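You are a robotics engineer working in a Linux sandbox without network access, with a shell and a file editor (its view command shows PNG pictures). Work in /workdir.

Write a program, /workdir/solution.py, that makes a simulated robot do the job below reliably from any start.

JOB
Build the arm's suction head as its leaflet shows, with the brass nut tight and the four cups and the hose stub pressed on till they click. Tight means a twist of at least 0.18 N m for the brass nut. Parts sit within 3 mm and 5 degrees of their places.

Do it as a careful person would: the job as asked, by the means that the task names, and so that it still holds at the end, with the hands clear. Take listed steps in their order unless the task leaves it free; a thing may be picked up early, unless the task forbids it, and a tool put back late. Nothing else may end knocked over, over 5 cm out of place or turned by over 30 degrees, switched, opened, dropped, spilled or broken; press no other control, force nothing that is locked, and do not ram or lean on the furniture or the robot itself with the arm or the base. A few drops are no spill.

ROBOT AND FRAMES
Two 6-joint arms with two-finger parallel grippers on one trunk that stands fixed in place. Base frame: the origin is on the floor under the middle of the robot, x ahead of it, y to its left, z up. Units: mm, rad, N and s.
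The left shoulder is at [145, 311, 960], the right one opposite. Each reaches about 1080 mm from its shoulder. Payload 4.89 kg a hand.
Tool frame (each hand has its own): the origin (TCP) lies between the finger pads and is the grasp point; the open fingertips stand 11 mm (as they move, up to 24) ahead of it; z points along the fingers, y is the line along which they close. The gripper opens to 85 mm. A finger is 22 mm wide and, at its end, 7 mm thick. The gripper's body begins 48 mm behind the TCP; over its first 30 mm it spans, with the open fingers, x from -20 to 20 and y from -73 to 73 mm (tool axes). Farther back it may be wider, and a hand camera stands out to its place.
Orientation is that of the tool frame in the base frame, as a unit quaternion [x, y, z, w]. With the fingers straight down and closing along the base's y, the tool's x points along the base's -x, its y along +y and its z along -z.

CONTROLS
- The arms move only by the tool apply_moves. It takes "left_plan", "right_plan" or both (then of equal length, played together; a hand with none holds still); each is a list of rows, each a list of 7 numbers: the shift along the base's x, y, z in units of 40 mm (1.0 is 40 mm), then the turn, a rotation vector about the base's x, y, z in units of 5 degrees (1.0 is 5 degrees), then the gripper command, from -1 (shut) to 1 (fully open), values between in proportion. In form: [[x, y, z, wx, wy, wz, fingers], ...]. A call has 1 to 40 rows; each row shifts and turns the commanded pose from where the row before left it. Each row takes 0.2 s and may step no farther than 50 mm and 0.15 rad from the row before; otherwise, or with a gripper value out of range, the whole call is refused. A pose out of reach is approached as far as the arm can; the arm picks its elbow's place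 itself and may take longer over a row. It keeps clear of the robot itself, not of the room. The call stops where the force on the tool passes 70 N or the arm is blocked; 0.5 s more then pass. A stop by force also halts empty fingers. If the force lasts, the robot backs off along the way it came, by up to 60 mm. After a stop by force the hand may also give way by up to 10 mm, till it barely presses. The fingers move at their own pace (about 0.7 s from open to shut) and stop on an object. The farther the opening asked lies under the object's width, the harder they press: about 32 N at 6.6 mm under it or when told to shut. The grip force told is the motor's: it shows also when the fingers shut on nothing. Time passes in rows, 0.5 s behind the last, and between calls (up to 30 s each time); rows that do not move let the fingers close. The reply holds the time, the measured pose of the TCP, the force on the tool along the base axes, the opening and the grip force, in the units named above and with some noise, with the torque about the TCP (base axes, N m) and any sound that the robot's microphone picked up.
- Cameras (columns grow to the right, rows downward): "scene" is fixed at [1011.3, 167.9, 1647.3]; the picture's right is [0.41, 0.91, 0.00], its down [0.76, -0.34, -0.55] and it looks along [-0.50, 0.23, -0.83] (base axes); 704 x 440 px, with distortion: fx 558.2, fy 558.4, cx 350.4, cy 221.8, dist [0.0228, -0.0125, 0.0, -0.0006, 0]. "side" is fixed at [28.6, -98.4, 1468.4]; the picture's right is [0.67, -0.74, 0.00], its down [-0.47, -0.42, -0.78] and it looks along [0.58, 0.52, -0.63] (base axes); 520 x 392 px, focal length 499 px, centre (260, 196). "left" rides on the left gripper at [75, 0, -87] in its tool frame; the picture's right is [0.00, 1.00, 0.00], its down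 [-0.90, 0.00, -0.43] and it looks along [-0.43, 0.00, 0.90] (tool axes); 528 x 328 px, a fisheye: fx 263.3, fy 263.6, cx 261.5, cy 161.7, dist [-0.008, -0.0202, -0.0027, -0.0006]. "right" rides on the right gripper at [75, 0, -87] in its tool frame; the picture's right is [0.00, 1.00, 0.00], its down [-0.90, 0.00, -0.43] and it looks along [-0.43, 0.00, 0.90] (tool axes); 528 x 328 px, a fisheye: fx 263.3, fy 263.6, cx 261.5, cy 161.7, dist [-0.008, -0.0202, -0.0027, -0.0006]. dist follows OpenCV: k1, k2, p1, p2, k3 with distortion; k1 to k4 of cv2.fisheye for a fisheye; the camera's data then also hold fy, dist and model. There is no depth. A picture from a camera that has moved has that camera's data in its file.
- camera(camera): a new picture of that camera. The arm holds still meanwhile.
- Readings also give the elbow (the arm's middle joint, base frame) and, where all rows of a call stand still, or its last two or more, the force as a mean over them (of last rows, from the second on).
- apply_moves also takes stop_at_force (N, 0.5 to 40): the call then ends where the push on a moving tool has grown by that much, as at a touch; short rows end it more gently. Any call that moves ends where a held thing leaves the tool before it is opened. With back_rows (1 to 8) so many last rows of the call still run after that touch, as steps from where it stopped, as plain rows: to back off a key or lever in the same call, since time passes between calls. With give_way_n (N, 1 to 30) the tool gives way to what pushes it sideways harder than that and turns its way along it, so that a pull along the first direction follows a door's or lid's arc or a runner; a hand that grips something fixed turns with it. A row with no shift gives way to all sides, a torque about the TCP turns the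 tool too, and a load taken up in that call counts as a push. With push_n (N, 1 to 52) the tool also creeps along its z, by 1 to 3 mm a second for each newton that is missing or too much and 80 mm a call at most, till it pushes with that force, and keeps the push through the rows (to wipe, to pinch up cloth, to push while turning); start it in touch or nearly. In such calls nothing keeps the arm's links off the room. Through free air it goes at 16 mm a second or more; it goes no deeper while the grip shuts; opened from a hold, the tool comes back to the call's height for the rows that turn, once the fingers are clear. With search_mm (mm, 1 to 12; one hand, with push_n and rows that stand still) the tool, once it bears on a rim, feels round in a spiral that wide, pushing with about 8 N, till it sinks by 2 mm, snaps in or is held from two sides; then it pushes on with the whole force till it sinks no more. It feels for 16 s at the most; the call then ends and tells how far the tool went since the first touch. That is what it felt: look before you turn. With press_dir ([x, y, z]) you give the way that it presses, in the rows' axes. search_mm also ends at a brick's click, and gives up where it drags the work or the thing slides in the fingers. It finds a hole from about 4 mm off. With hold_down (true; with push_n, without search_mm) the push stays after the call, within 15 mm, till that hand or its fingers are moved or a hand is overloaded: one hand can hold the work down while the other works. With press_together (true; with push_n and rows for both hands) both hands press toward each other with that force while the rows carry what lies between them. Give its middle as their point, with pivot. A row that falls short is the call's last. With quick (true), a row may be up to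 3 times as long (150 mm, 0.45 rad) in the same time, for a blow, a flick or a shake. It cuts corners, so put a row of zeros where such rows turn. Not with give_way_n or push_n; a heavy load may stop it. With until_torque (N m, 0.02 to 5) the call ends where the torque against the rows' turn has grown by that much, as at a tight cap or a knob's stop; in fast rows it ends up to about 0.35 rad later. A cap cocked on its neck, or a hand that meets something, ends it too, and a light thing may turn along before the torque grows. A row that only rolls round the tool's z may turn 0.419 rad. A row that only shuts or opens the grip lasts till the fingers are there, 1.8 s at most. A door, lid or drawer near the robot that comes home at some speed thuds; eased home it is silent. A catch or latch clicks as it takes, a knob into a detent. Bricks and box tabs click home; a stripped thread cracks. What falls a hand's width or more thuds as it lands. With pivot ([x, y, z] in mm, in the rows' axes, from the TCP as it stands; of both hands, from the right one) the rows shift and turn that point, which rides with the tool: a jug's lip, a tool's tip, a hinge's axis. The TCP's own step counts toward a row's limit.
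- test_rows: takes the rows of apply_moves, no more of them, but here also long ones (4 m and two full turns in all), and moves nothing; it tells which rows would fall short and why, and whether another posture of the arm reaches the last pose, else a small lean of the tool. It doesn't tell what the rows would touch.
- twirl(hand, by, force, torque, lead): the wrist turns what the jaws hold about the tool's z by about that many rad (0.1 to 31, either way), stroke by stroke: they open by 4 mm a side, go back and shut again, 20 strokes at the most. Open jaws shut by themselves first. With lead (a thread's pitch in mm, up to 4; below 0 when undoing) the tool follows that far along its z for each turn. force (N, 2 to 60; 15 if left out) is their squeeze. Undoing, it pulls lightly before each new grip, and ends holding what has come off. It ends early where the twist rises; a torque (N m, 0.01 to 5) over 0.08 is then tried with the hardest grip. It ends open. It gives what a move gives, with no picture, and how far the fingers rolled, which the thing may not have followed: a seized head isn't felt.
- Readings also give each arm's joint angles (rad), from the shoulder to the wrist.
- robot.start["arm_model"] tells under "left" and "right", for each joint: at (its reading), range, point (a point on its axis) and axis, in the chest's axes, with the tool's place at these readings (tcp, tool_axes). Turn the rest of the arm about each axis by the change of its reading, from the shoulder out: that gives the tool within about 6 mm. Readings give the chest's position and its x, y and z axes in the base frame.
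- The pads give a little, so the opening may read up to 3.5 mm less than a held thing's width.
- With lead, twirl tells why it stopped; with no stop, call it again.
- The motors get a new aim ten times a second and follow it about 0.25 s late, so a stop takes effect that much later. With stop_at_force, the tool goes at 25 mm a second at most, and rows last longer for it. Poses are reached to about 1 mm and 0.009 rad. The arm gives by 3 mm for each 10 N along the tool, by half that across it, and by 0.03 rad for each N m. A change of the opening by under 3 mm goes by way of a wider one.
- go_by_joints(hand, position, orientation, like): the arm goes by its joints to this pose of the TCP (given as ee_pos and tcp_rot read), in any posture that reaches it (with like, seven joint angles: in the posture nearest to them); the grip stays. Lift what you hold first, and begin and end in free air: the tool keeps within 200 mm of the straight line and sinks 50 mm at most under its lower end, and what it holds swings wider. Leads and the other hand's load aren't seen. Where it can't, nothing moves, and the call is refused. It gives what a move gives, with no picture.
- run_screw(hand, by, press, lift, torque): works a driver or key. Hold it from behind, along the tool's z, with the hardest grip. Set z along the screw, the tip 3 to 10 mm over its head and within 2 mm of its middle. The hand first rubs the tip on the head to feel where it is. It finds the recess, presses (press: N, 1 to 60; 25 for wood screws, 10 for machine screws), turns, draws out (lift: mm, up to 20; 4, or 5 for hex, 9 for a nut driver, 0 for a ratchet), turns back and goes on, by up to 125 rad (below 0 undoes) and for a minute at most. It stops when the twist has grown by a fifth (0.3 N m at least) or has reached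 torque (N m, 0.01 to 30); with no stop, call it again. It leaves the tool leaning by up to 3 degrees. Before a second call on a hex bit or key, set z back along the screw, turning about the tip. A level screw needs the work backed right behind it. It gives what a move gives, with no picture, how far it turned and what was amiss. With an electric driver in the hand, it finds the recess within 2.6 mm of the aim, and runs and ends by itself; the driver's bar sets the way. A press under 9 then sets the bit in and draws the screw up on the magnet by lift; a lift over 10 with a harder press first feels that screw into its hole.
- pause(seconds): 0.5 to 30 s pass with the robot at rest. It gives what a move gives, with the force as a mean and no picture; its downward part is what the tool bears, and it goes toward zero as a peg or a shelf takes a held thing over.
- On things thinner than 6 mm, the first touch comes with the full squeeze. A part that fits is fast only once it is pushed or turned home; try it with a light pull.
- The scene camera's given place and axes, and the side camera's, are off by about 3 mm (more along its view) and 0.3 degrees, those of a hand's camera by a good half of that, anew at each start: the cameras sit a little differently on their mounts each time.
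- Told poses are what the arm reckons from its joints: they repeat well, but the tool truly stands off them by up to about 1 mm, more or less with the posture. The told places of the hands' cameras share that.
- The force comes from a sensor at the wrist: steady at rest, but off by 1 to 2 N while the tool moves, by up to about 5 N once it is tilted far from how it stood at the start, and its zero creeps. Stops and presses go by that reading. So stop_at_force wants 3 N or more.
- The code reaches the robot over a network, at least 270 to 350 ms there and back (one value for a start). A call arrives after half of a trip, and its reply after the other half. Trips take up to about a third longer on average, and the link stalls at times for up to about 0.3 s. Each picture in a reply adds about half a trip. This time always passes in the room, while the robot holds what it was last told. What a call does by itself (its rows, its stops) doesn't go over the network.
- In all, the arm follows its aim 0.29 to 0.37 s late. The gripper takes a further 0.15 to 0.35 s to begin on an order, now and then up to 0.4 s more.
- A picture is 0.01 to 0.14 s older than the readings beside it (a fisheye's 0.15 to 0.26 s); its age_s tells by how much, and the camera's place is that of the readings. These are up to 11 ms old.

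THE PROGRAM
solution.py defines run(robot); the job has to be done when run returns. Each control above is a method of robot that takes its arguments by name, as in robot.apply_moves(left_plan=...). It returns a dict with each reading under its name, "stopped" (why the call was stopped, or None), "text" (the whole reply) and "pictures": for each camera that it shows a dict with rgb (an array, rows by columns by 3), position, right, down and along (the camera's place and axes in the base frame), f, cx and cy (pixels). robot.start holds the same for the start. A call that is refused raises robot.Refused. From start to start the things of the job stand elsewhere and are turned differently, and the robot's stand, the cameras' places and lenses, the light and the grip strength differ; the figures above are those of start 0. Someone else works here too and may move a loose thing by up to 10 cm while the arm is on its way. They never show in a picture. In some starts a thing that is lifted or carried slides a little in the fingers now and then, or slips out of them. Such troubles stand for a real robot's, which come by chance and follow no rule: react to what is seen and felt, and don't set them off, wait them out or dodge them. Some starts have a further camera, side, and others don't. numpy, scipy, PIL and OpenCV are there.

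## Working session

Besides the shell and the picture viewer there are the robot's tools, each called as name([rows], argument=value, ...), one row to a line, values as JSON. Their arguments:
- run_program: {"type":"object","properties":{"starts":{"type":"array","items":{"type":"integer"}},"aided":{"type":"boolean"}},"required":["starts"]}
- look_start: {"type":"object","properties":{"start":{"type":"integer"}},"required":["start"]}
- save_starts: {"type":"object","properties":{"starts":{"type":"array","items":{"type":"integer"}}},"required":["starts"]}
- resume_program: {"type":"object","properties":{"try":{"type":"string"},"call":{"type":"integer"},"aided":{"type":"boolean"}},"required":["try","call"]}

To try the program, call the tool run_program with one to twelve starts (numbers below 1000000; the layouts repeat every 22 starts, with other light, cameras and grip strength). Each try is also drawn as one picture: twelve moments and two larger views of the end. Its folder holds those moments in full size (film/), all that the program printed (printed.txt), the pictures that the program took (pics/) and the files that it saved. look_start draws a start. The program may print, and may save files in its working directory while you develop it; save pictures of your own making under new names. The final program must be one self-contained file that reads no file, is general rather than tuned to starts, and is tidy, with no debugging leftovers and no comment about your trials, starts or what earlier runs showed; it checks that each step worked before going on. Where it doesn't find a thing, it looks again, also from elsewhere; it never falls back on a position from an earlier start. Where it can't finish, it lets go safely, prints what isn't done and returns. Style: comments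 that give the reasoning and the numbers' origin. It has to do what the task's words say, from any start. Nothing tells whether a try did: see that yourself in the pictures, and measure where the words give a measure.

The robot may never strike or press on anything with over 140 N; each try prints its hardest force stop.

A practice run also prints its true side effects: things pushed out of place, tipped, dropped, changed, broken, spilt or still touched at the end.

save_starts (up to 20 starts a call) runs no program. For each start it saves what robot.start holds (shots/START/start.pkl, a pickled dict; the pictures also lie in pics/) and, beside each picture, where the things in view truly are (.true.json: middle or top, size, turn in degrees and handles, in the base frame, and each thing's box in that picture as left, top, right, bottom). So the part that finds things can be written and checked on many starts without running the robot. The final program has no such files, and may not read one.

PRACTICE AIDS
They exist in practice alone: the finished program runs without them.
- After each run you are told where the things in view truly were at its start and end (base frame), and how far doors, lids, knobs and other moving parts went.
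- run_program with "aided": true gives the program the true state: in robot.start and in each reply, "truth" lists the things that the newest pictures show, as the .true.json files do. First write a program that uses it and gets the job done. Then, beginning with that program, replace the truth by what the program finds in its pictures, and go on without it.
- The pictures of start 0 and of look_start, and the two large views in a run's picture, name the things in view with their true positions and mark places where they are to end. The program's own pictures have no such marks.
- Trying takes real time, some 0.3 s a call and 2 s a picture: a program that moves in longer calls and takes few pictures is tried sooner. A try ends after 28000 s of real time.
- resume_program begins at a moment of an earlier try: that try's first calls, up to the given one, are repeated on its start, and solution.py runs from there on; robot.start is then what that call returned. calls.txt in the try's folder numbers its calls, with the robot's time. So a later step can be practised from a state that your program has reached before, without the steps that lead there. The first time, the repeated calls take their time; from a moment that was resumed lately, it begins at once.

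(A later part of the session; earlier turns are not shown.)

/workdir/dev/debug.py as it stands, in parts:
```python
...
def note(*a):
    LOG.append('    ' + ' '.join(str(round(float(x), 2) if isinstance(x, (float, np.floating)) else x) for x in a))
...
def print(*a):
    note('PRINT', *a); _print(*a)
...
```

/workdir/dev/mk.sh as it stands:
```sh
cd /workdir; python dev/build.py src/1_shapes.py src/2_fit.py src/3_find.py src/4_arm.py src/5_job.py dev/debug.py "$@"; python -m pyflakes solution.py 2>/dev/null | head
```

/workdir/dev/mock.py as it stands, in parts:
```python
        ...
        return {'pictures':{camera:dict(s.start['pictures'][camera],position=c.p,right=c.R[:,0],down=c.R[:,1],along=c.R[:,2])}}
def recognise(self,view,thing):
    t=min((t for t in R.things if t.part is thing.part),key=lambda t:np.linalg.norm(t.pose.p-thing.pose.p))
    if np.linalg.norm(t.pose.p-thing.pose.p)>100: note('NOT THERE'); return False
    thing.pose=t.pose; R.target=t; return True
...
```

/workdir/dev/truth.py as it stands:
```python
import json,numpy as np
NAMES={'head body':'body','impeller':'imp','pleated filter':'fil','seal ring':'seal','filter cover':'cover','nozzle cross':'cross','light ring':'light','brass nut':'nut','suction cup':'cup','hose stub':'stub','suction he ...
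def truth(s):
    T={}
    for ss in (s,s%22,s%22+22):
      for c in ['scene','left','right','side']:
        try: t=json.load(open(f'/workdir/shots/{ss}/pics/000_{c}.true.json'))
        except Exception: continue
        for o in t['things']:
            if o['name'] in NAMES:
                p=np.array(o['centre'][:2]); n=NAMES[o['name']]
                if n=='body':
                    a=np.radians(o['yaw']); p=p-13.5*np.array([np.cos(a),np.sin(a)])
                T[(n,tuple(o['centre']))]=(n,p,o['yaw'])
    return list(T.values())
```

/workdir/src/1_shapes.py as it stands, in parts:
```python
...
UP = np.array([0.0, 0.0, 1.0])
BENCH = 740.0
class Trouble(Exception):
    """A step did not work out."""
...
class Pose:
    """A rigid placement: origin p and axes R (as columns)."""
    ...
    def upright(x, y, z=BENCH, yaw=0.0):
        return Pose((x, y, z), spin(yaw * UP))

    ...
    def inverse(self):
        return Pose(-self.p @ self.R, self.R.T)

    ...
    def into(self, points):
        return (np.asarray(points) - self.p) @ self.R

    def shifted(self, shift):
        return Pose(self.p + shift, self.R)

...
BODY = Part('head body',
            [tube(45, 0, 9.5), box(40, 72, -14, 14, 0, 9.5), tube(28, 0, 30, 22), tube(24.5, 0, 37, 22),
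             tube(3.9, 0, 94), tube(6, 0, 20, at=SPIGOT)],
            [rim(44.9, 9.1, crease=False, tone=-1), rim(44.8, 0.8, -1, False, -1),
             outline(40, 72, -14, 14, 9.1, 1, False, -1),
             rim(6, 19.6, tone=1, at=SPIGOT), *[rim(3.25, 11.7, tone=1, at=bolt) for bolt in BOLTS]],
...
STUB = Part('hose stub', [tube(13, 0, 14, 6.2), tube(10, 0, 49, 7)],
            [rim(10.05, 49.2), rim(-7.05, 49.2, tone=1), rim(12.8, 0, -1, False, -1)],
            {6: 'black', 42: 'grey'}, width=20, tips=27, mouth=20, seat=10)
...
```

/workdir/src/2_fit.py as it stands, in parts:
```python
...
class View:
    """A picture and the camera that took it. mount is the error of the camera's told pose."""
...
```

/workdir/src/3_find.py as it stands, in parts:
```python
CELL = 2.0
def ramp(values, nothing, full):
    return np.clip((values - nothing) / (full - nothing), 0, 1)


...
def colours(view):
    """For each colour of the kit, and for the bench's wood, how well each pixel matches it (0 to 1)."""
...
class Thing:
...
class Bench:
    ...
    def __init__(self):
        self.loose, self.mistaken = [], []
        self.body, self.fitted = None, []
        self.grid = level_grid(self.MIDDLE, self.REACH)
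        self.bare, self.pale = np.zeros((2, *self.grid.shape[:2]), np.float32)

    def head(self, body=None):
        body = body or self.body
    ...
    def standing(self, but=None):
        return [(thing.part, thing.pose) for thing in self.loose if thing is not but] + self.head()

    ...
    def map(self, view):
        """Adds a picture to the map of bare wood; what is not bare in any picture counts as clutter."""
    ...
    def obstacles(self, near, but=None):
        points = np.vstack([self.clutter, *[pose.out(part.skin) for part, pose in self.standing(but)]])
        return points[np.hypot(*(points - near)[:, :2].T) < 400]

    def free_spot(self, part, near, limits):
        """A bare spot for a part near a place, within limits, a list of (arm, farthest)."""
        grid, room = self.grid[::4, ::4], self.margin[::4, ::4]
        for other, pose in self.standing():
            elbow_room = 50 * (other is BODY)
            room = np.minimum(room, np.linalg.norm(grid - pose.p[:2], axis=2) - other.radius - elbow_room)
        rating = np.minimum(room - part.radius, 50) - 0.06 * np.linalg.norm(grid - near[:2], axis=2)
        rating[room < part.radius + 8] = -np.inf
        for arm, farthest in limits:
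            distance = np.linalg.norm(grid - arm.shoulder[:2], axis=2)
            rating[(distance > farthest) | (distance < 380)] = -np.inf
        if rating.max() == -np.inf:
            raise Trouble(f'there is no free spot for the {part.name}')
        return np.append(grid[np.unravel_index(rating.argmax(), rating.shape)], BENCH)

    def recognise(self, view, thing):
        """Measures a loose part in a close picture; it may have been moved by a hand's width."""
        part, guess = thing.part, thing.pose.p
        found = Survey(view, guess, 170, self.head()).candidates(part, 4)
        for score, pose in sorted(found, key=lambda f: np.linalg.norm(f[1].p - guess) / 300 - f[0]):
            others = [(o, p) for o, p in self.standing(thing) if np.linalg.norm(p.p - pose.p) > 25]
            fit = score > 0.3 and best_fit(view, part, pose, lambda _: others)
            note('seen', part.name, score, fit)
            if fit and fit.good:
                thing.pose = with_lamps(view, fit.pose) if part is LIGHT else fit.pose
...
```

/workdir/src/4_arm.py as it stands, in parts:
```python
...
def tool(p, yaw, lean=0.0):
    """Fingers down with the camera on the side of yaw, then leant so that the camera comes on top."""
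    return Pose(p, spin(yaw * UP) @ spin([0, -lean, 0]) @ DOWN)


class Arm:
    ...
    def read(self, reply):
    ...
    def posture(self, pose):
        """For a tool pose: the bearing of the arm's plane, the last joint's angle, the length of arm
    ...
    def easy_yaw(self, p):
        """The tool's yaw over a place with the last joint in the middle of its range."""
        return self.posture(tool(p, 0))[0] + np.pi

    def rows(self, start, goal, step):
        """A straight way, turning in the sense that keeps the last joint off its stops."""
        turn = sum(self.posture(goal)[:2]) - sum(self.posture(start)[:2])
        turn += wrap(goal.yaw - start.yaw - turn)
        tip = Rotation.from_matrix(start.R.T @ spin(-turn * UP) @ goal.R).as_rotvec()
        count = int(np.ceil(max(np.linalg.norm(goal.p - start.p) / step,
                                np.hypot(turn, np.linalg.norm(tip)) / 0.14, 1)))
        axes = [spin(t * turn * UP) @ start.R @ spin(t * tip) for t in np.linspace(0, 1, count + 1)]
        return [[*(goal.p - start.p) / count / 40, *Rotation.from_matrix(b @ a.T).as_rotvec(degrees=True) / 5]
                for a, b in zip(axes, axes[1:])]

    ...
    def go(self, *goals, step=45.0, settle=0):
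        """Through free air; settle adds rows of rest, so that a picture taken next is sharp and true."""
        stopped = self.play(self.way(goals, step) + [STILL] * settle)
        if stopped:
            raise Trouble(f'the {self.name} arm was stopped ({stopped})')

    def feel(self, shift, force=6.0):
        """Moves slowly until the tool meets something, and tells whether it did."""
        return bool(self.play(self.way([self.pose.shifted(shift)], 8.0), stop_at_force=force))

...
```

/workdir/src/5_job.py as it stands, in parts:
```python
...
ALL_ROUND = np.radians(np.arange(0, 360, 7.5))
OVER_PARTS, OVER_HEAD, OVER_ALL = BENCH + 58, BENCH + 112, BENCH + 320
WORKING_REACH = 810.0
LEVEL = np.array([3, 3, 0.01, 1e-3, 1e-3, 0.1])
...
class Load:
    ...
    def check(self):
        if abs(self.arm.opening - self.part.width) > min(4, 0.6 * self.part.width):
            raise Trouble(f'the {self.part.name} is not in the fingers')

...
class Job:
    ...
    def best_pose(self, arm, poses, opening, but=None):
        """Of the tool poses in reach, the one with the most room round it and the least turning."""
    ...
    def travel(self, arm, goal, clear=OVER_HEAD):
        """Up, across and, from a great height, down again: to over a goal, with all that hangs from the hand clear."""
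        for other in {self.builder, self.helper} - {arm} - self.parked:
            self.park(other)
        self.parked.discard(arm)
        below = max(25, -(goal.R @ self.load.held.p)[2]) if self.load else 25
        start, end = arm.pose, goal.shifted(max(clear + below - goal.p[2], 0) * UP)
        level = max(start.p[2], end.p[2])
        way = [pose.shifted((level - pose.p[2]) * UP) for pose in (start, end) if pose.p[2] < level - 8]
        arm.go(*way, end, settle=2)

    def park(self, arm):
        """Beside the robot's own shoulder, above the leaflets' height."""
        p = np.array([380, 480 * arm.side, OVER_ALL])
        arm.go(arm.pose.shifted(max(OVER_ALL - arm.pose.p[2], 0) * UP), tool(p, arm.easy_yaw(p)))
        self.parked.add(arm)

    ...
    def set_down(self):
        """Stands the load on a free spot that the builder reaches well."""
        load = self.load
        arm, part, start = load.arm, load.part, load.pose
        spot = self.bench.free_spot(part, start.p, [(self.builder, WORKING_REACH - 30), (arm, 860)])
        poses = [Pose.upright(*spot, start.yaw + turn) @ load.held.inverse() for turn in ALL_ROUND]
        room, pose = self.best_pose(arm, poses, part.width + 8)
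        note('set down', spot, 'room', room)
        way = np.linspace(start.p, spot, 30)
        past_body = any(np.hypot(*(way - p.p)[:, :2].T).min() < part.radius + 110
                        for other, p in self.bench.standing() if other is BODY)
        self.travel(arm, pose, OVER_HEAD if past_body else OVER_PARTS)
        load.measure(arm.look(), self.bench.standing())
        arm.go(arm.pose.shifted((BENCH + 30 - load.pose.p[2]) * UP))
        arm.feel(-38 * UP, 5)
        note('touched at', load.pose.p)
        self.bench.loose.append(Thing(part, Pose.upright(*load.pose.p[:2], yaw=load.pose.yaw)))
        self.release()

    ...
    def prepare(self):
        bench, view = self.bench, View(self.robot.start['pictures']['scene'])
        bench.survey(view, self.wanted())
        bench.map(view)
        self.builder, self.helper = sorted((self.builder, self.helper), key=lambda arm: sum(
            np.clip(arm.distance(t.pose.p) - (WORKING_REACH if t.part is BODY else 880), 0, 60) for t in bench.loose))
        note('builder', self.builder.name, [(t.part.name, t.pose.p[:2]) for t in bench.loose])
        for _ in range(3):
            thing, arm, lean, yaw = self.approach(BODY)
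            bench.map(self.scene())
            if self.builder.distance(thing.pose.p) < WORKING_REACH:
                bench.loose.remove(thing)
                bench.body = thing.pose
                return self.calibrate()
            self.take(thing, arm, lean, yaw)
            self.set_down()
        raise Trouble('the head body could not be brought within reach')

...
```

View /workdir/dev/a.png

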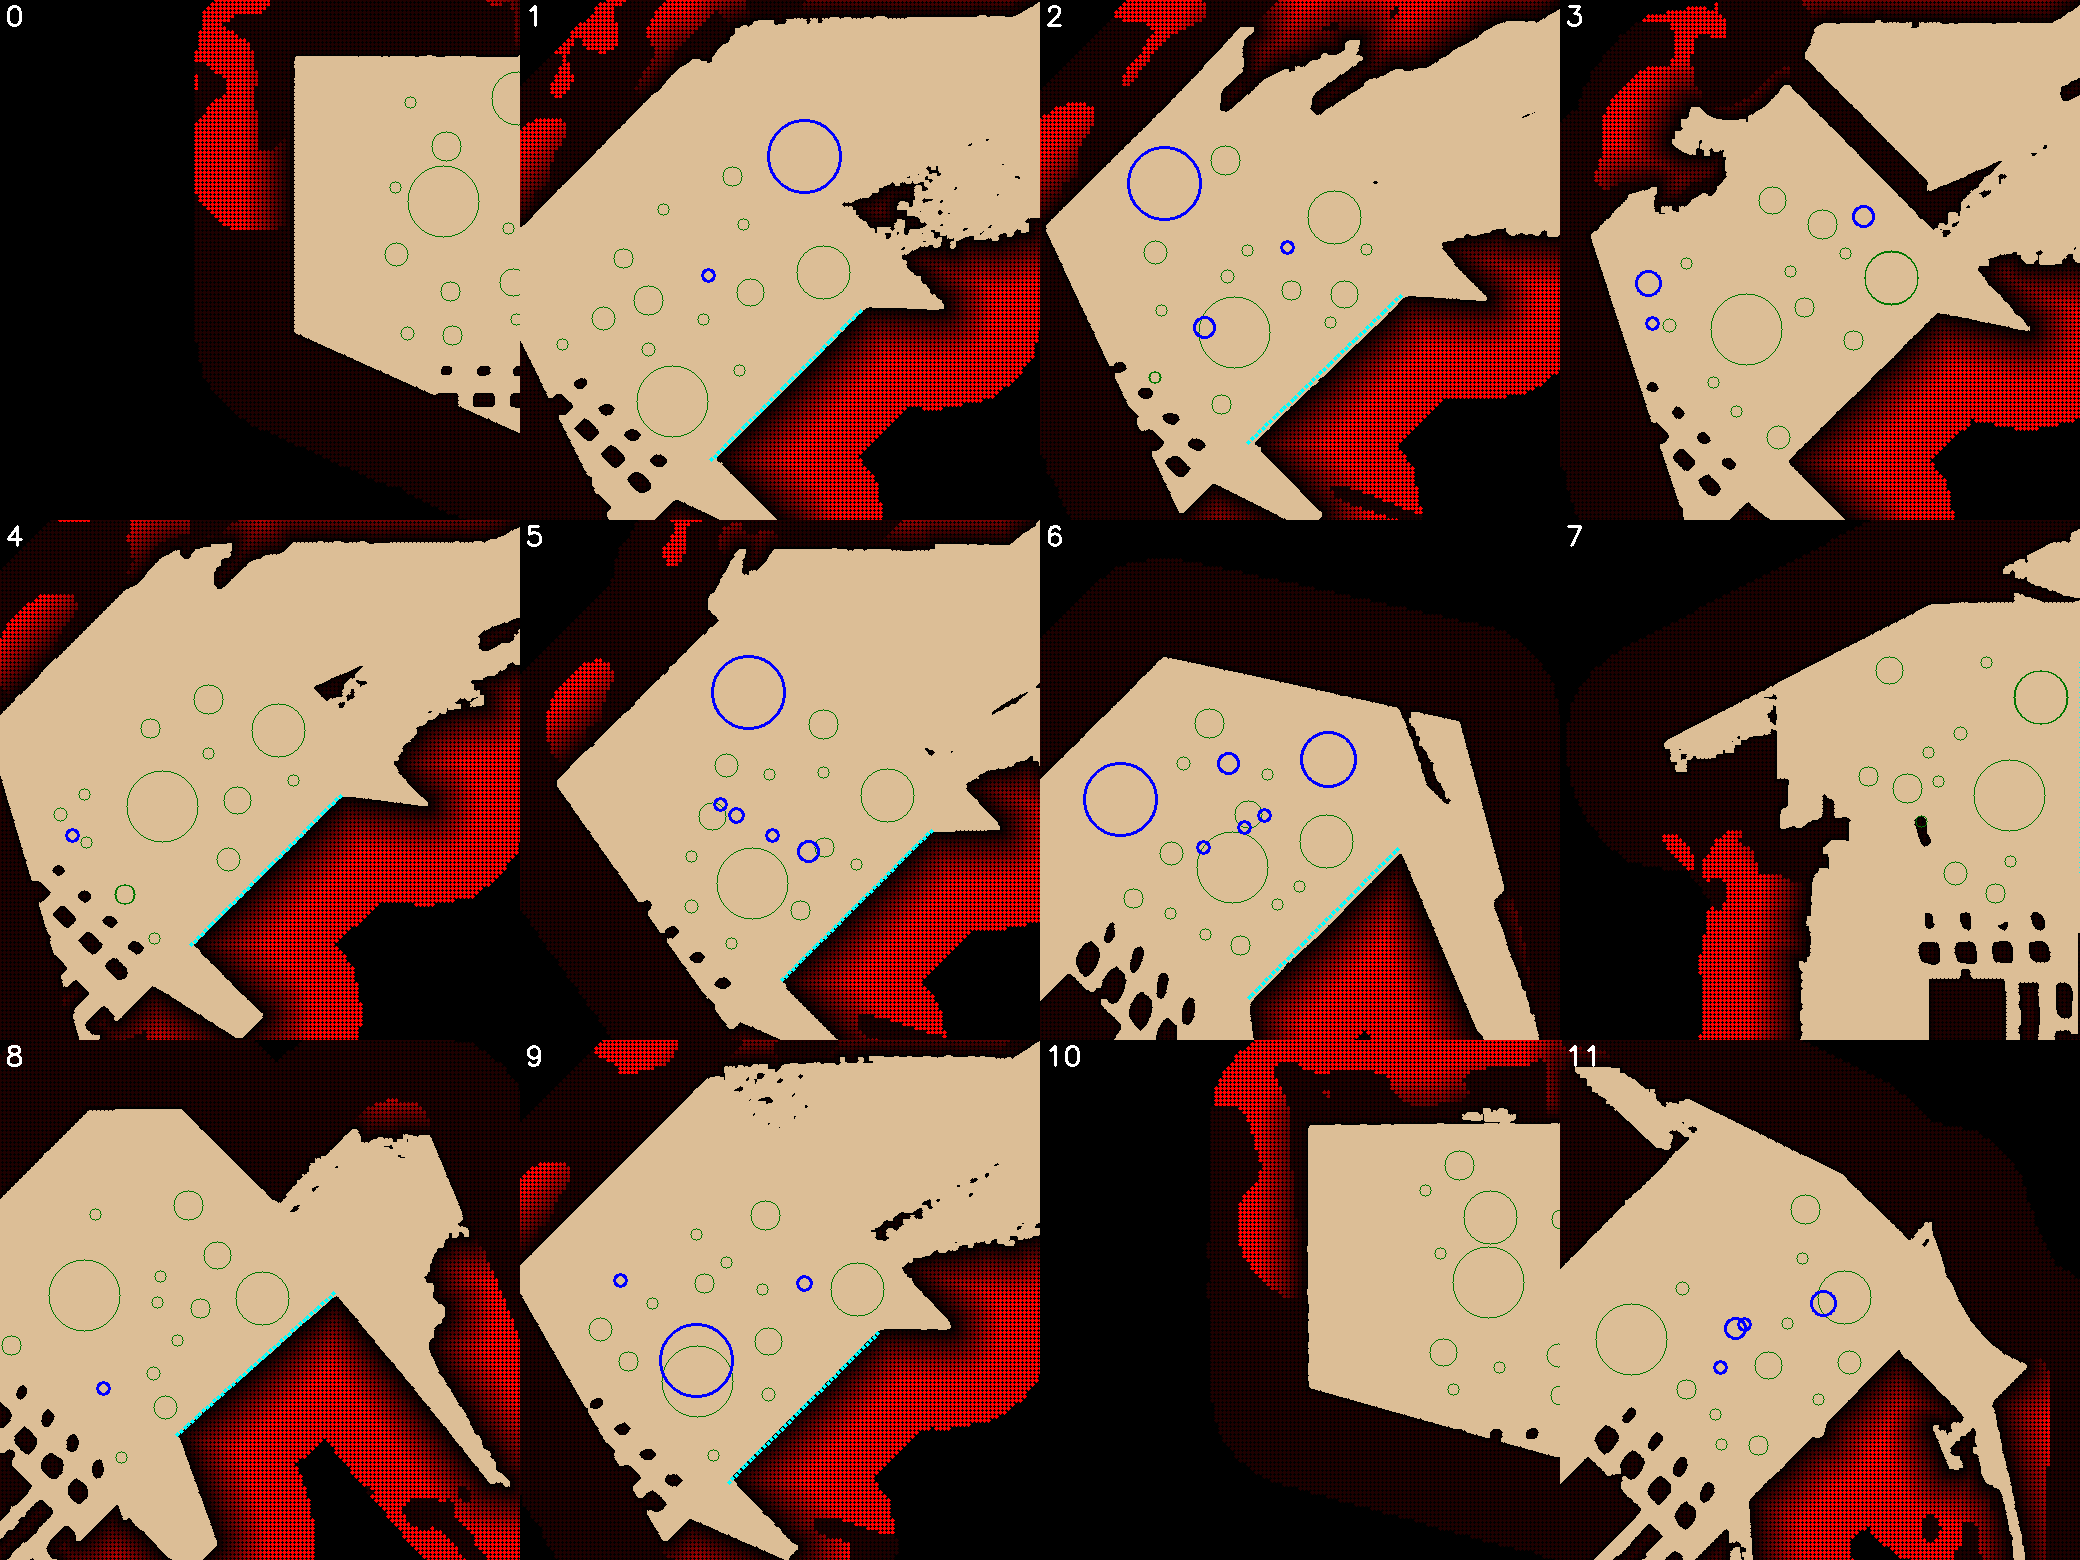

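```bash
cd /workdir; cat > dev/tb.py <<'E'
import sys,pickle,numpy as np,cv2
exec(''.join(open('/workdir/src/'+f).read() for f in ('1_shapes.py','2_fit.py','3_find.py')))
ims=[]
for s in (1,5,8):
    v=View(pickle.load(open(f'shots/{s}/start.pkl','rb'))['pictures']['scene'])
    c=colours(v); logs=np.log(cv2.GaussianBlur(v.rgb,(0,0),1.5)+4)
    r=logs[...,0]-logs[...,1]; b=logs[...,2]-logs[...,1]
    y=np.uint8(ramp(b+0.8*r,0,-0.3)*255)
    ims.append(np.hstack([np.uint8(v.rgb[...,::-1]),cv2.cvtColor(np.uint8(c['bench']*255),8),cv2.applyColorMap(y,cv2.COLORMAP_TURBO)]))
cv2.imwrite('dev/a.png',np.vstack(ims))
E
python dev/tb.py
```

```text
(no output)
```

View /workdir/dev/a.png

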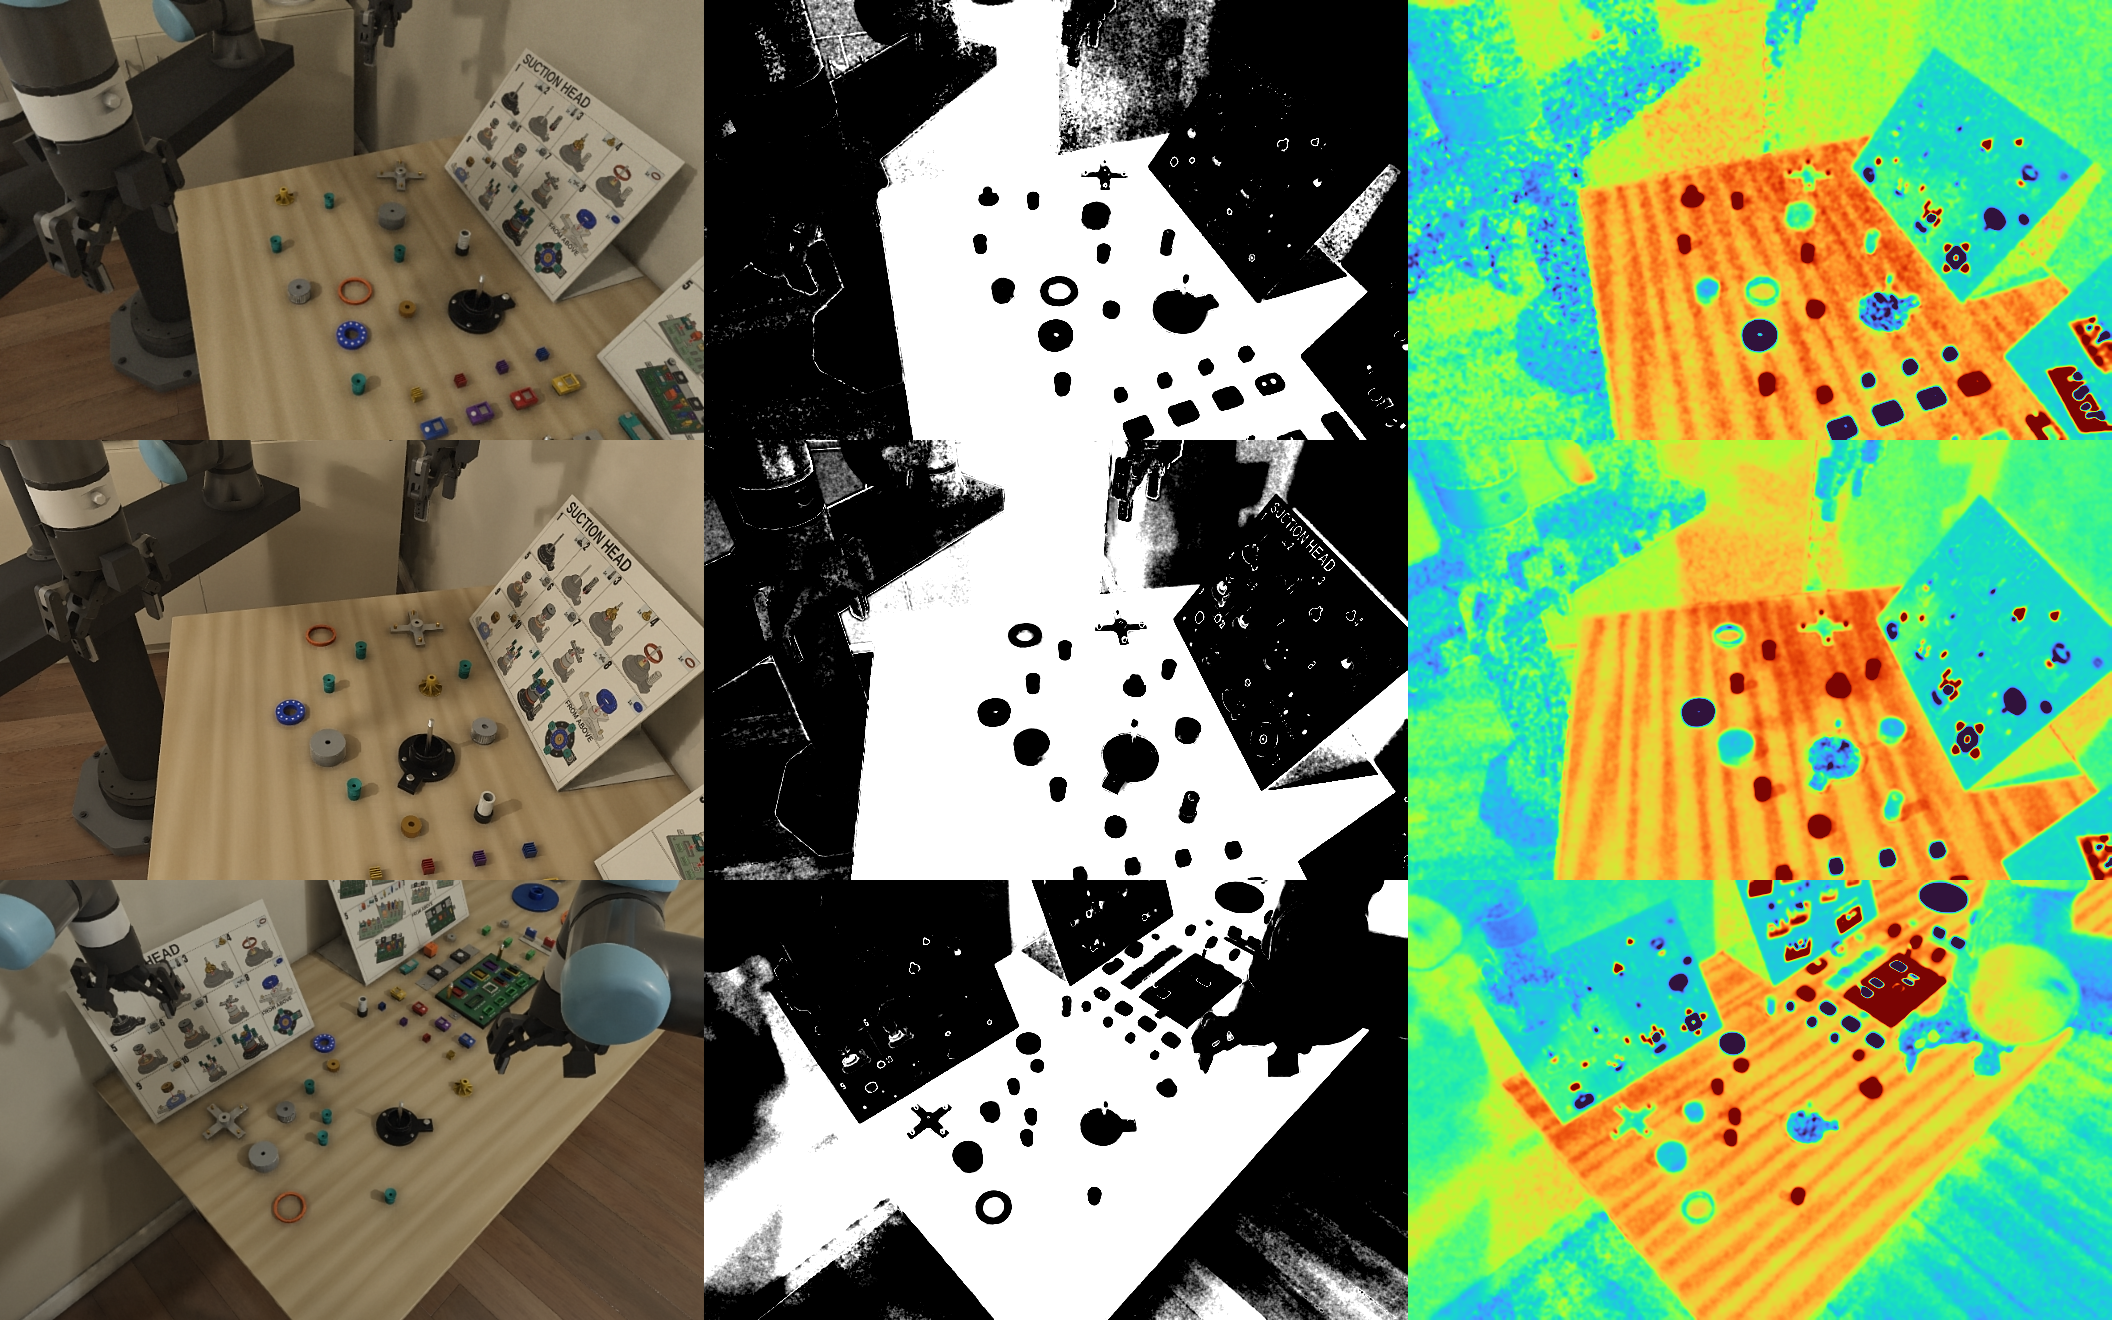

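```bash
cd /workdir; python - <<'E'
import sys,numpy as np,cv2
sys.path.insert(0,'dev')
from truth import truth
R=dict(body=45,imp=21,fil=20,seal=30,cover=28,cross=53,light=25,nut=14,cup=11,stub=13)
for s in range(22):
    T=[t for t in truth(s) if t[0]!='leaf']; b=[t for t in T if t[0]=='body'][0]
    out=[]
    for sy in (420,-420):
        sh=np.array([60,sy]); d=np.linalg.norm(b[1]-sh)
        sp=np.linalg.norm(b[1]+58*np.array([np.cos(np.radians(b[2])),np.sin(np.radians(b[2]))])-sh)
        ds=sorted({round(np.linalg.norm(t[1]-sh)) for t in T if t[0] not in('body','seal')})
        hull=cv2.convexHull(np.float32([t[1] for t in T]))
        g=np.mgrid[200:1000:8,-500:800:8].reshape(2,-1).T.astype(float)
        g=g[np.linalg.norm(g-sh,axis=1)<800]
        h=np.array([cv2.pointPolygonTest(hull,tuple(p),True) for p in g])
        room=np.min([np.linalg.norm(g-t[1],axis=1)-R[t[0]] for t in T if t[0]!='body'],axis=0)
        out.append(f"body {d:.0f} spigot {sp:.0f} far {sum(x>890 for x in ds)} room {room[h>0].max(initial=0):.0f} {room[h>-30].max(initial=0):.0f}")
    print(s,' | '.join(out), 'nearest part',round(min(np.linalg.norm(t[1]-b[1])-R[t[0]] for t in T if t[0]!='body')))
E
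```

```text
0 body 463 spigot 468 far 0 room 108 110 | body 982 spigot 1033 far 9 room 0 0 nearest part 80
1 body 1026 spigot 1039 far 4 room 99 99 | body 910 spigot 961 far 1 room 99 99 nearest part 102
2 body 865 spigot 871 far 5 room 91 91 | body 813 spigot 866 far 3 room 100 100 nearest part 99
3 body 868 spigot 902 far 4 room 96 96 | body 800 spigot 858 far 3 room 119 119 nearest part 102
4 body 829 spigot 886 far 6 room 98 98 | body 702 spigot 738 far 1 room 135 135 nearest part 122
5 body 880 spigot 911 far 4 room 93 93 | body 904 spigot 881 far 6 room 65 74 nearest part 89
6 body 892 spigot 949 far 6 room 67 67 | body 839 spigot 860 far 5 room 76 79 nearest part 84
7 body 612 spigot 568 far 0 room 136 136 | body 1070 spigot 1013 far 10 room 82 84 nearest part 121
8 body 896 spigot 944 far 4 room 83 83 | body 589 spigot 580 far 1 room 148 148 nearest part 136
9 body 898 spigot 840 far 3 room 80 84 | body 815 spigot 780 far 2 room 120 120 nearest part 124
10 body 547 spigot 557 far 0 room 118 118 | body 1033 spigot 1084 far 10 room 0 0 nearest part 78
11 body 974 spigot 1000 far 4 room 115 125 | body 669 spigot 640 far 4 room 123 147 nearest part 128
12 body 636 spigot 619 far 0 room 116 116 | body 1167 spigot 1115 far 11 room 0 0 nearest part 94
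13 body 829 spigot 887 far 6 room 72 95 | body 771 spigot 803 far 5 room 99 99 nearest part 85
14 body 856 spigot 891 far 4 room 78 95 | body 805 spigot 863 far 4 room 93 95 nearest part 89
15 body 913 spigot 969 far 4 room 73 73 | body 886 spigot 908 far 4 room 69 81 nearest part 77
16 body 844 spigot 901 far 4 room 88 106 | body 793 spigot 813 far 3 room 90 100 nearest part 70
17 body 863 spigot 921 far 6 room 83 89 | body 808 spigot 831 far 2 room 109 109 nearest part 104
18 body 811 spigot 865 far 6 room 127 127 | body 768 spigot 775 far 8 room 127 127 nearest part 106
19 body 846 spigot 904 far 1 room 72 72 | body 774 spigot 796 far 2 room 106 106 nearest part 82
20 body 714 spigot 697 far 4 room 172 200 | body 467 spigot 412 far 0 room 172 200 nearest part 178
21 body 690 spigot 690 far 0 room 117 139 | body 1109 spigot 1153 far 8 room 7 71 nearest part 105
```

```bash
cd /workdir; python - <<'E'
s=open('src/3_find.py').read()
old=s[s.index("    def free_spot("):s.index("    def recognise(")]
new='''    def free_spot(self, part, near, limits):
        """A bare spot for a part near a place, within limits, a list of (arm, farthest)."""
        grid, room = self.grid[::4, ::4], self.margin[::4, ::4]
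        for other, pose in self.standing():
            room = np.minimum(room, np.linalg.norm(grid - pose.p[:2], axis=2) - other.radius - 40 * (other is BODY))
        rating = np.minimum(room - part.radius, 45) - 0.06 * np.linalg.norm(grid - near[:2], axis=2)
        rating[(room < min(part.radius + 8, 62)) | ~self.safe[::4, ::4]] = -np.inf
        for arm, farthest in limits:
            distance = np.linalg.norm(grid - arm.shoulder[:2], axis=2)
            rating[(distance > farthest) | (distance < 380)] = -np.inf
        if rating.max() == -np.inf:
            raise Trouble(f'there is no free spot for the {part.name}')
        return np.append(grid[np.unravel_index(rating.argmax(), rating.shape)], BENCH)

    def mark_safe(self):
        """Walls in shade can look like wood, so things are set down only within the patch that the kit lay on."""
        cells = [(thing.pose.p[:2] - self.grid[0, 0])[::-1] / CELL for thing in self.loose if thing.part is not STUB]
        patch = cv2.fillConvexPoly(np.uint8(self.safe), cv2.convexHull(np.int32(cells)), 1)
        self.safe = cv2.dilate(patch, np.ones((13, 13))) > 0

    def shun(self, spot):
        self.safe &= np.linalg.norm(self.grid - spot[:2], axis=2) > 50

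'''
s=s.replace(old,new)
s=s.replace("        self.bare, self.pale = np.zeros((2, *self.grid.shape[:2]), np.float32)\n","        self.bare, self.pale = np.zeros((2, *self.grid.shape[:2]), np.float32)\n        self.safe = self.bare > 0\n")
open('src/3_find.py','w').write(s)

s=open('src/4_arm.py').read()
s=s.replace('''    def rows(self, start''','''    def within_reach(self, pose):
        """The pose, drawn in towards the shoulder as far as it has to be."""
        while self.posture(pose)[2] < 8:
            pose = pose.shifted(5 * (self.shoulder - pose.p) * [1, 1, 0] / self.distance(pose.p))
        return pose

    def rows(self, start''')
open('src/4_arm.py','w').write(s)

s=open('src/5_job.py').read()
s=s.replace("WORKING_REACH = 810.0","WORKING_REACH = 828.0")
s=s.replace("        arm.go(*way, end, settle=2)","        arm.go(*map(arm.within_reach, way + [end]), settle=2)")
s=s.replace("arm.go(arm.pose.shifted(max(OVER_ALL - arm.pose.p[2], 0) * UP), tool(p, arm.easy_yaw(p)))","arm.go(arm.within_reach(arm.pose.shifted(max(OVER_ALL - arm.pose.p[2], 0) * UP)), tool(p, arm.easy_yaw(p)))")
s=s.replace("        bench.map(view)\n","        bench.map(view)\n        bench.mark_safe()\n")
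old=s[s.index("        spot = self.bench.free_spot("):s.index("        note('set down'")]
s=s.replace(old,'''        spot = self.bench.free_spot(part, start.p, [(self.builder, WORKING_REACH - 25), (arm, 860)])
        places, around = [Pose.upright(*spot, turn) for turn in ALL_ROUND], self.bench.obstacles(spot)
        gaps = [part.distance(place.into(around)).min(initial=25) for place in places]
        poses = [place @ load.held.inverse() for place, gap in zip(places, gaps) if gap > max(gaps) - 3]
        room, pose = self.best_pose(arm, poses, part.width + 8)
        if pose is None:
            self.bench.shun(spot)
            raise Trouble(f'the hand cannot set the {part.name} down there')
''')
old=s[s.index("        arm.go(arm.pose.shifted((BENCH + 30"):s.index("        self.bench.loose.append(Thing(part, Pose.upright(*load")]
s=s.replace(old,'''        arm.go(arm.pose.shifted((OVER_PARTS - 4 - load.pose.p[2]) * UP))
        touched = arm.feel((BENCH - 8 - load.pose.p[2]) * UP, 5)
        note('touched at', load.pose.p)
        load.check()
        if not touched or load.pose.p[2] > BENCH + 7:
            self.bench.shun(spot)
            raise Trouble(f'the {part.name} did not come down on bare bench')
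''')
open('src/5_job.py','w').write(s)
E
sh dev/mk.sh; python dev/mock.py "range(40)" 2>&1 | grep -v 'is built' | sed "s/'    room -4\.[0-9]*',\? \?//"; python dev/mock.py "[1,5,6,15,13,14,16,18,23,27,28,37]" -v 2>&1 | grep '|'
```

```text
0 left t=338 cpu=6 leaf (32, 20) slack 116 roll 2.95 relays 0 NOT 0 []
1 right t=379 cpu=6 leaf (39, 37) slack 11 roll 2.95 relays 2 NOT 0 []
2 right t=378 cpu=6 leaf (21, 102) slack 17 roll 2.95 relays 2 NOT 0 []
3 right t=404 cpu=6 leaf (999,) slack 4 roll 2.95 relays 3 NOT 0 []
4 right t=354 cpu=5 leaf (19, 106) slack 21 roll 2.95 relays 1 NOT 0 ['    room -0.03', ]
5 left t=447 cpu=6 leaf (18, 246) slack 10 roll 2.95 relays 5 NOT 0 []
6 right t=454 cpu=6 leaf (44, 271) slack 11 roll 2.95 relays 6 NOT 0 []
7 left t=350 cpu=7 leaf (28, 96) slack 64 roll 2.95 relays 0 NOT 1 []
8 right t=356 cpu=5 leaf (19, 120) slack 13 roll 2.95 relays 1 NOT 0 []
9 right t=387 cpu=6 leaf (21, 137) slack 11 roll 2.95 relays 2 NOT 0 ['    room -5.06']
10 left t=362 cpu=6 leaf (13, 135) slack 19 roll 2.95 relays 1 NOT 0 []
11 right t=424 cpu=5 leaf (999,) slack 9 roll 2.95 relays 4 NOT 0 []
12 left t=337 cpu=6 leaf (21, 165) slack 130 roll 2.95 relays 0 NOT 0 []
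13 left t=485 cpu=6 leaf (17, 262) slack 9 roll 2.95 relays 7 NOT 0 []
14 left t=452 cpu=5 leaf (999,) slack 9 roll 2.95 relays 5 NOT 0 []
15 right t=460 cpu=6 leaf (22, 148) slack 9 roll 2.95 relays 5 NOT 0 []
16 right t=404 cpu=6 leaf (12, 135) slack 8 roll 2.95 relays 3 NOT 0 []
17 right t=387 cpu=6 leaf (32, 80) slack 16 roll 2.95 relays 2 NOT 0 []
Trying again: the nozzle cross could not be brought within reach.
Trying again: the nozzle cross could not be brought within reach.
Trying again: the nozzle cross could not be brought within reach.
Giving up: the nozzle cross could not be brought within reach. Not fitted: nozzle cross, light ring, brass nut, suction cup, suction cup, suction cup, suction cup.
18 left t=369 cpu=6 leaf (999,) slack -42 roll 2.62 relays 14 NOT 0 []
19 right t=380 cpu=5 leaf (999,) slack 13 roll 2.95 relays 2 NOT 0 []
20 right t=344 cpu=5 leaf (36, 78) slack 42 roll 2.95 relays 0 NOT 0 []
21 left t=342 cpu=6 leaf (23, 92) slack 76 roll 2.95 relays 0 NOT 0 []
22 left t=338 cpu=5 leaf (32, 20) slack 122 roll 2.95 relays 0 NOT 0 []
23 right t=376 cpu=6 leaf (39, 33) slack 11 roll 2.95 relays 2 NOT 0 []
24 right t=386 cpu=6 leaf (24, 22) slack -17 roll 2.95 relays 2 NOT 0 ['    room -5.13']
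25 right t=422 cpu=5 leaf (999,) slack 6 roll 2.95 relays 4 NOT 0 []
26 right t=354 cpu=6 leaf (19, 106) slack 20 roll 2.95 relays 1 NOT 0 ['    room -0.03', ]
27 left t=428 cpu=6 leaf (21, 93) slack -1 roll 2.95 relays 4 NOT 0 []
28 right t=452 cpu=6 leaf (32, 219) slack 1 roll 2.95 relays 6 NOT 0 []
29 left t=347 cpu=7 leaf (27, 96) slack 33 roll 2.95 relays 0 NOT 1 []
30 right t=356 cpu=6 leaf (19, 120) slack 15 roll 2.95 relays 1 NOT 0 []
31 right t=383 cpu=6 leaf (21, 133) slack 14 roll 2.95 relays 2 NOT 0 ['    room -5.06']
32 left t=363 cpu=6 leaf (13, 135) slack 18 roll 2.95 relays 1 NOT 0 []
33 right t=424 cpu=5 leaf (999,) slack 10 roll 2.95 relays 4 NOT 0 []
34 left t=340 cpu=6 leaf (19, 165) slack 130 roll 2.95 relays 0 NOT 0 []
35 right t=443 cpu=6 leaf (17, 259) slack 9 roll 2.95 relays 5 NOT 0 []
36 right t=424 cpu=6 leaf (999,) slack -16 roll 2.95 relays 4 NOT 0 []
37 right t=464 cpu=7 leaf (24, 150) slack 10 roll 2.95 relays 5 NOT 0 []
38 right t=403 cpu=6 leaf (12, 135) slack -8 roll 2.95 relays 3 NOT 0 []
39 right t=384 cpu=6 leaf (32, 78) slack 16 roll 2.95 relays 2 NOT 0 []
      | head body right 15.0 room 15.0 d 901.05 | head body right 15.0 room 15.0 d 910.11 | hose stub right 15.0 room 15.0 d 899.37 | hose stub right 15.0 room 15.0 d 903.08
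      | head body left 15.0 room 15.0 d 892.11 | hose stub right 25.0 room 15.0 d 988.56 | pleated filter left 15.0 room 15.0 d 896.09 | brass nut left 25.0 room 15.0 d 982.22 | suction cup left 15.0 room 15.0 d 901.01
      | pleated filter right 25.0 room 15.0 d 991.02 | nozzle cross right 15.0 room 15.0 d 900.44 | suction cup right 15.0 room 15.0 d 944.1 | suction cup right 15.0 room 15.0 d 949.38 | suction cup right 15.0 room 15.0 d 953.54
      | head body right 15.0 room 15.0 d 886.51 | impeller right 35.0 room 15.0 d 1012.79 | nozzle cross right 15.0 room 15.0 d 929.56 | nozzle cross right 15.0 room 15.0 d 935.52 | light ring left 35.0 room 15.0 d 1003.46 | suction cup right 15.0 room 15.0 d 938.11 | suction cup right 15.0 room 15.0 d 941.69
      | hose stub left 25.0 room 15.0 d 964.96 | hose stub left 25.0 room 15.0 d 966.05 | light ring left 15.0 room 15.0 d 908.19 | brass nut left 15.0 room 15.0 d 941.54 | suction cup left 15.0 room 15.0 d 903.27 | suction cup left 25.0 room 15.0 d 954.35 | suction cup right 15.0 room 15.0 d 942.57
      | hose stub right 35.0 room 15.0 d 1022.76 | light ring left 25.0 room 8.92 d 989.19 | brass nut left 25.0 room 15.0 d 984.06 | suction cup left 25.0 room 15.0 d 971.81
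      | hose stub right 25.0 room 15.0 d 970.69 | hose stub right 25.0 room 15.0 d 974.53 | brass nut right 15.0 room 9.87 d 923.73 | suction cup right 15.0 room 15.0 d 908.58
      | hose stub left 25.0 room 15.0 d 966.19 | pleated filter left 15.0 room 15.0 d 941.31 | nozzle cross left 15.0 room 15.0 d 663.28 | nozzle cross left 15.0 room 15.0 d 655.22 | nozzle cross left 15.0 room 15.0 d 655.22 | nozzle cross left 15.0 room 15.0 d 655.22 | nozzle cross left 15.0 room 15.0 d 655.22 | nozzle cross left 15.0 room 15.0 d 655.22 | nozzle cross left 15.0 room 15.0 d 655.22 | nozzle cross left 15.0 room 15.0 d 655.22 | nozzle cross left 15.0 room 15.0 d 655.22 | nozzle cross left 15.0 room 15.0 d 655.22 | nozzle cross left 15.0 room 15.0 d 655.22 | nozzle cross left 15.0 room 15.0 d 655.22
      | head body right 15.0 room 15.0 d 915.37 | hose stub right 15.0 room 15.0 d 907.64
      | hose stub right 25.0 room 15.0 d 984.66 | hose stub right 25.0 room 15.0 d 989.29 | brass nut left 25.0 room 15.0 d 977.53 | suction cup left 15.0 room 15.0 d 898.6
      | pleated filter right 25.0 room 15.0 d 984.41 | nozzle cross right 15.0 room 15.0 d 894.71 | suction cup right 15.0 room 15.0 d 936.38 | suction cup right 15.0 room 15.0 d 941.08 | suction cup right 15.0 room 15.0 d 944.86 | suction cup right 15.0 room 15.0 d 946.92
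      | head body right 15.0 room 15.0 d 886.46 | impeller right 35.0 room 15.0 d 1010.2 | nozzle cross right 15.0 room 15.0 d 924.98 | nozzle cross right 15.0 room 15.0 d 935.46 | light ring right 35.0 room 15.0 d 1027.13 | light ring left 35.0 room 15.0 d 1001.26 | suction cup right 15.0 room 15.0 d 936.75 | suction cup right 15.0 room 15.0 d 941.64
```

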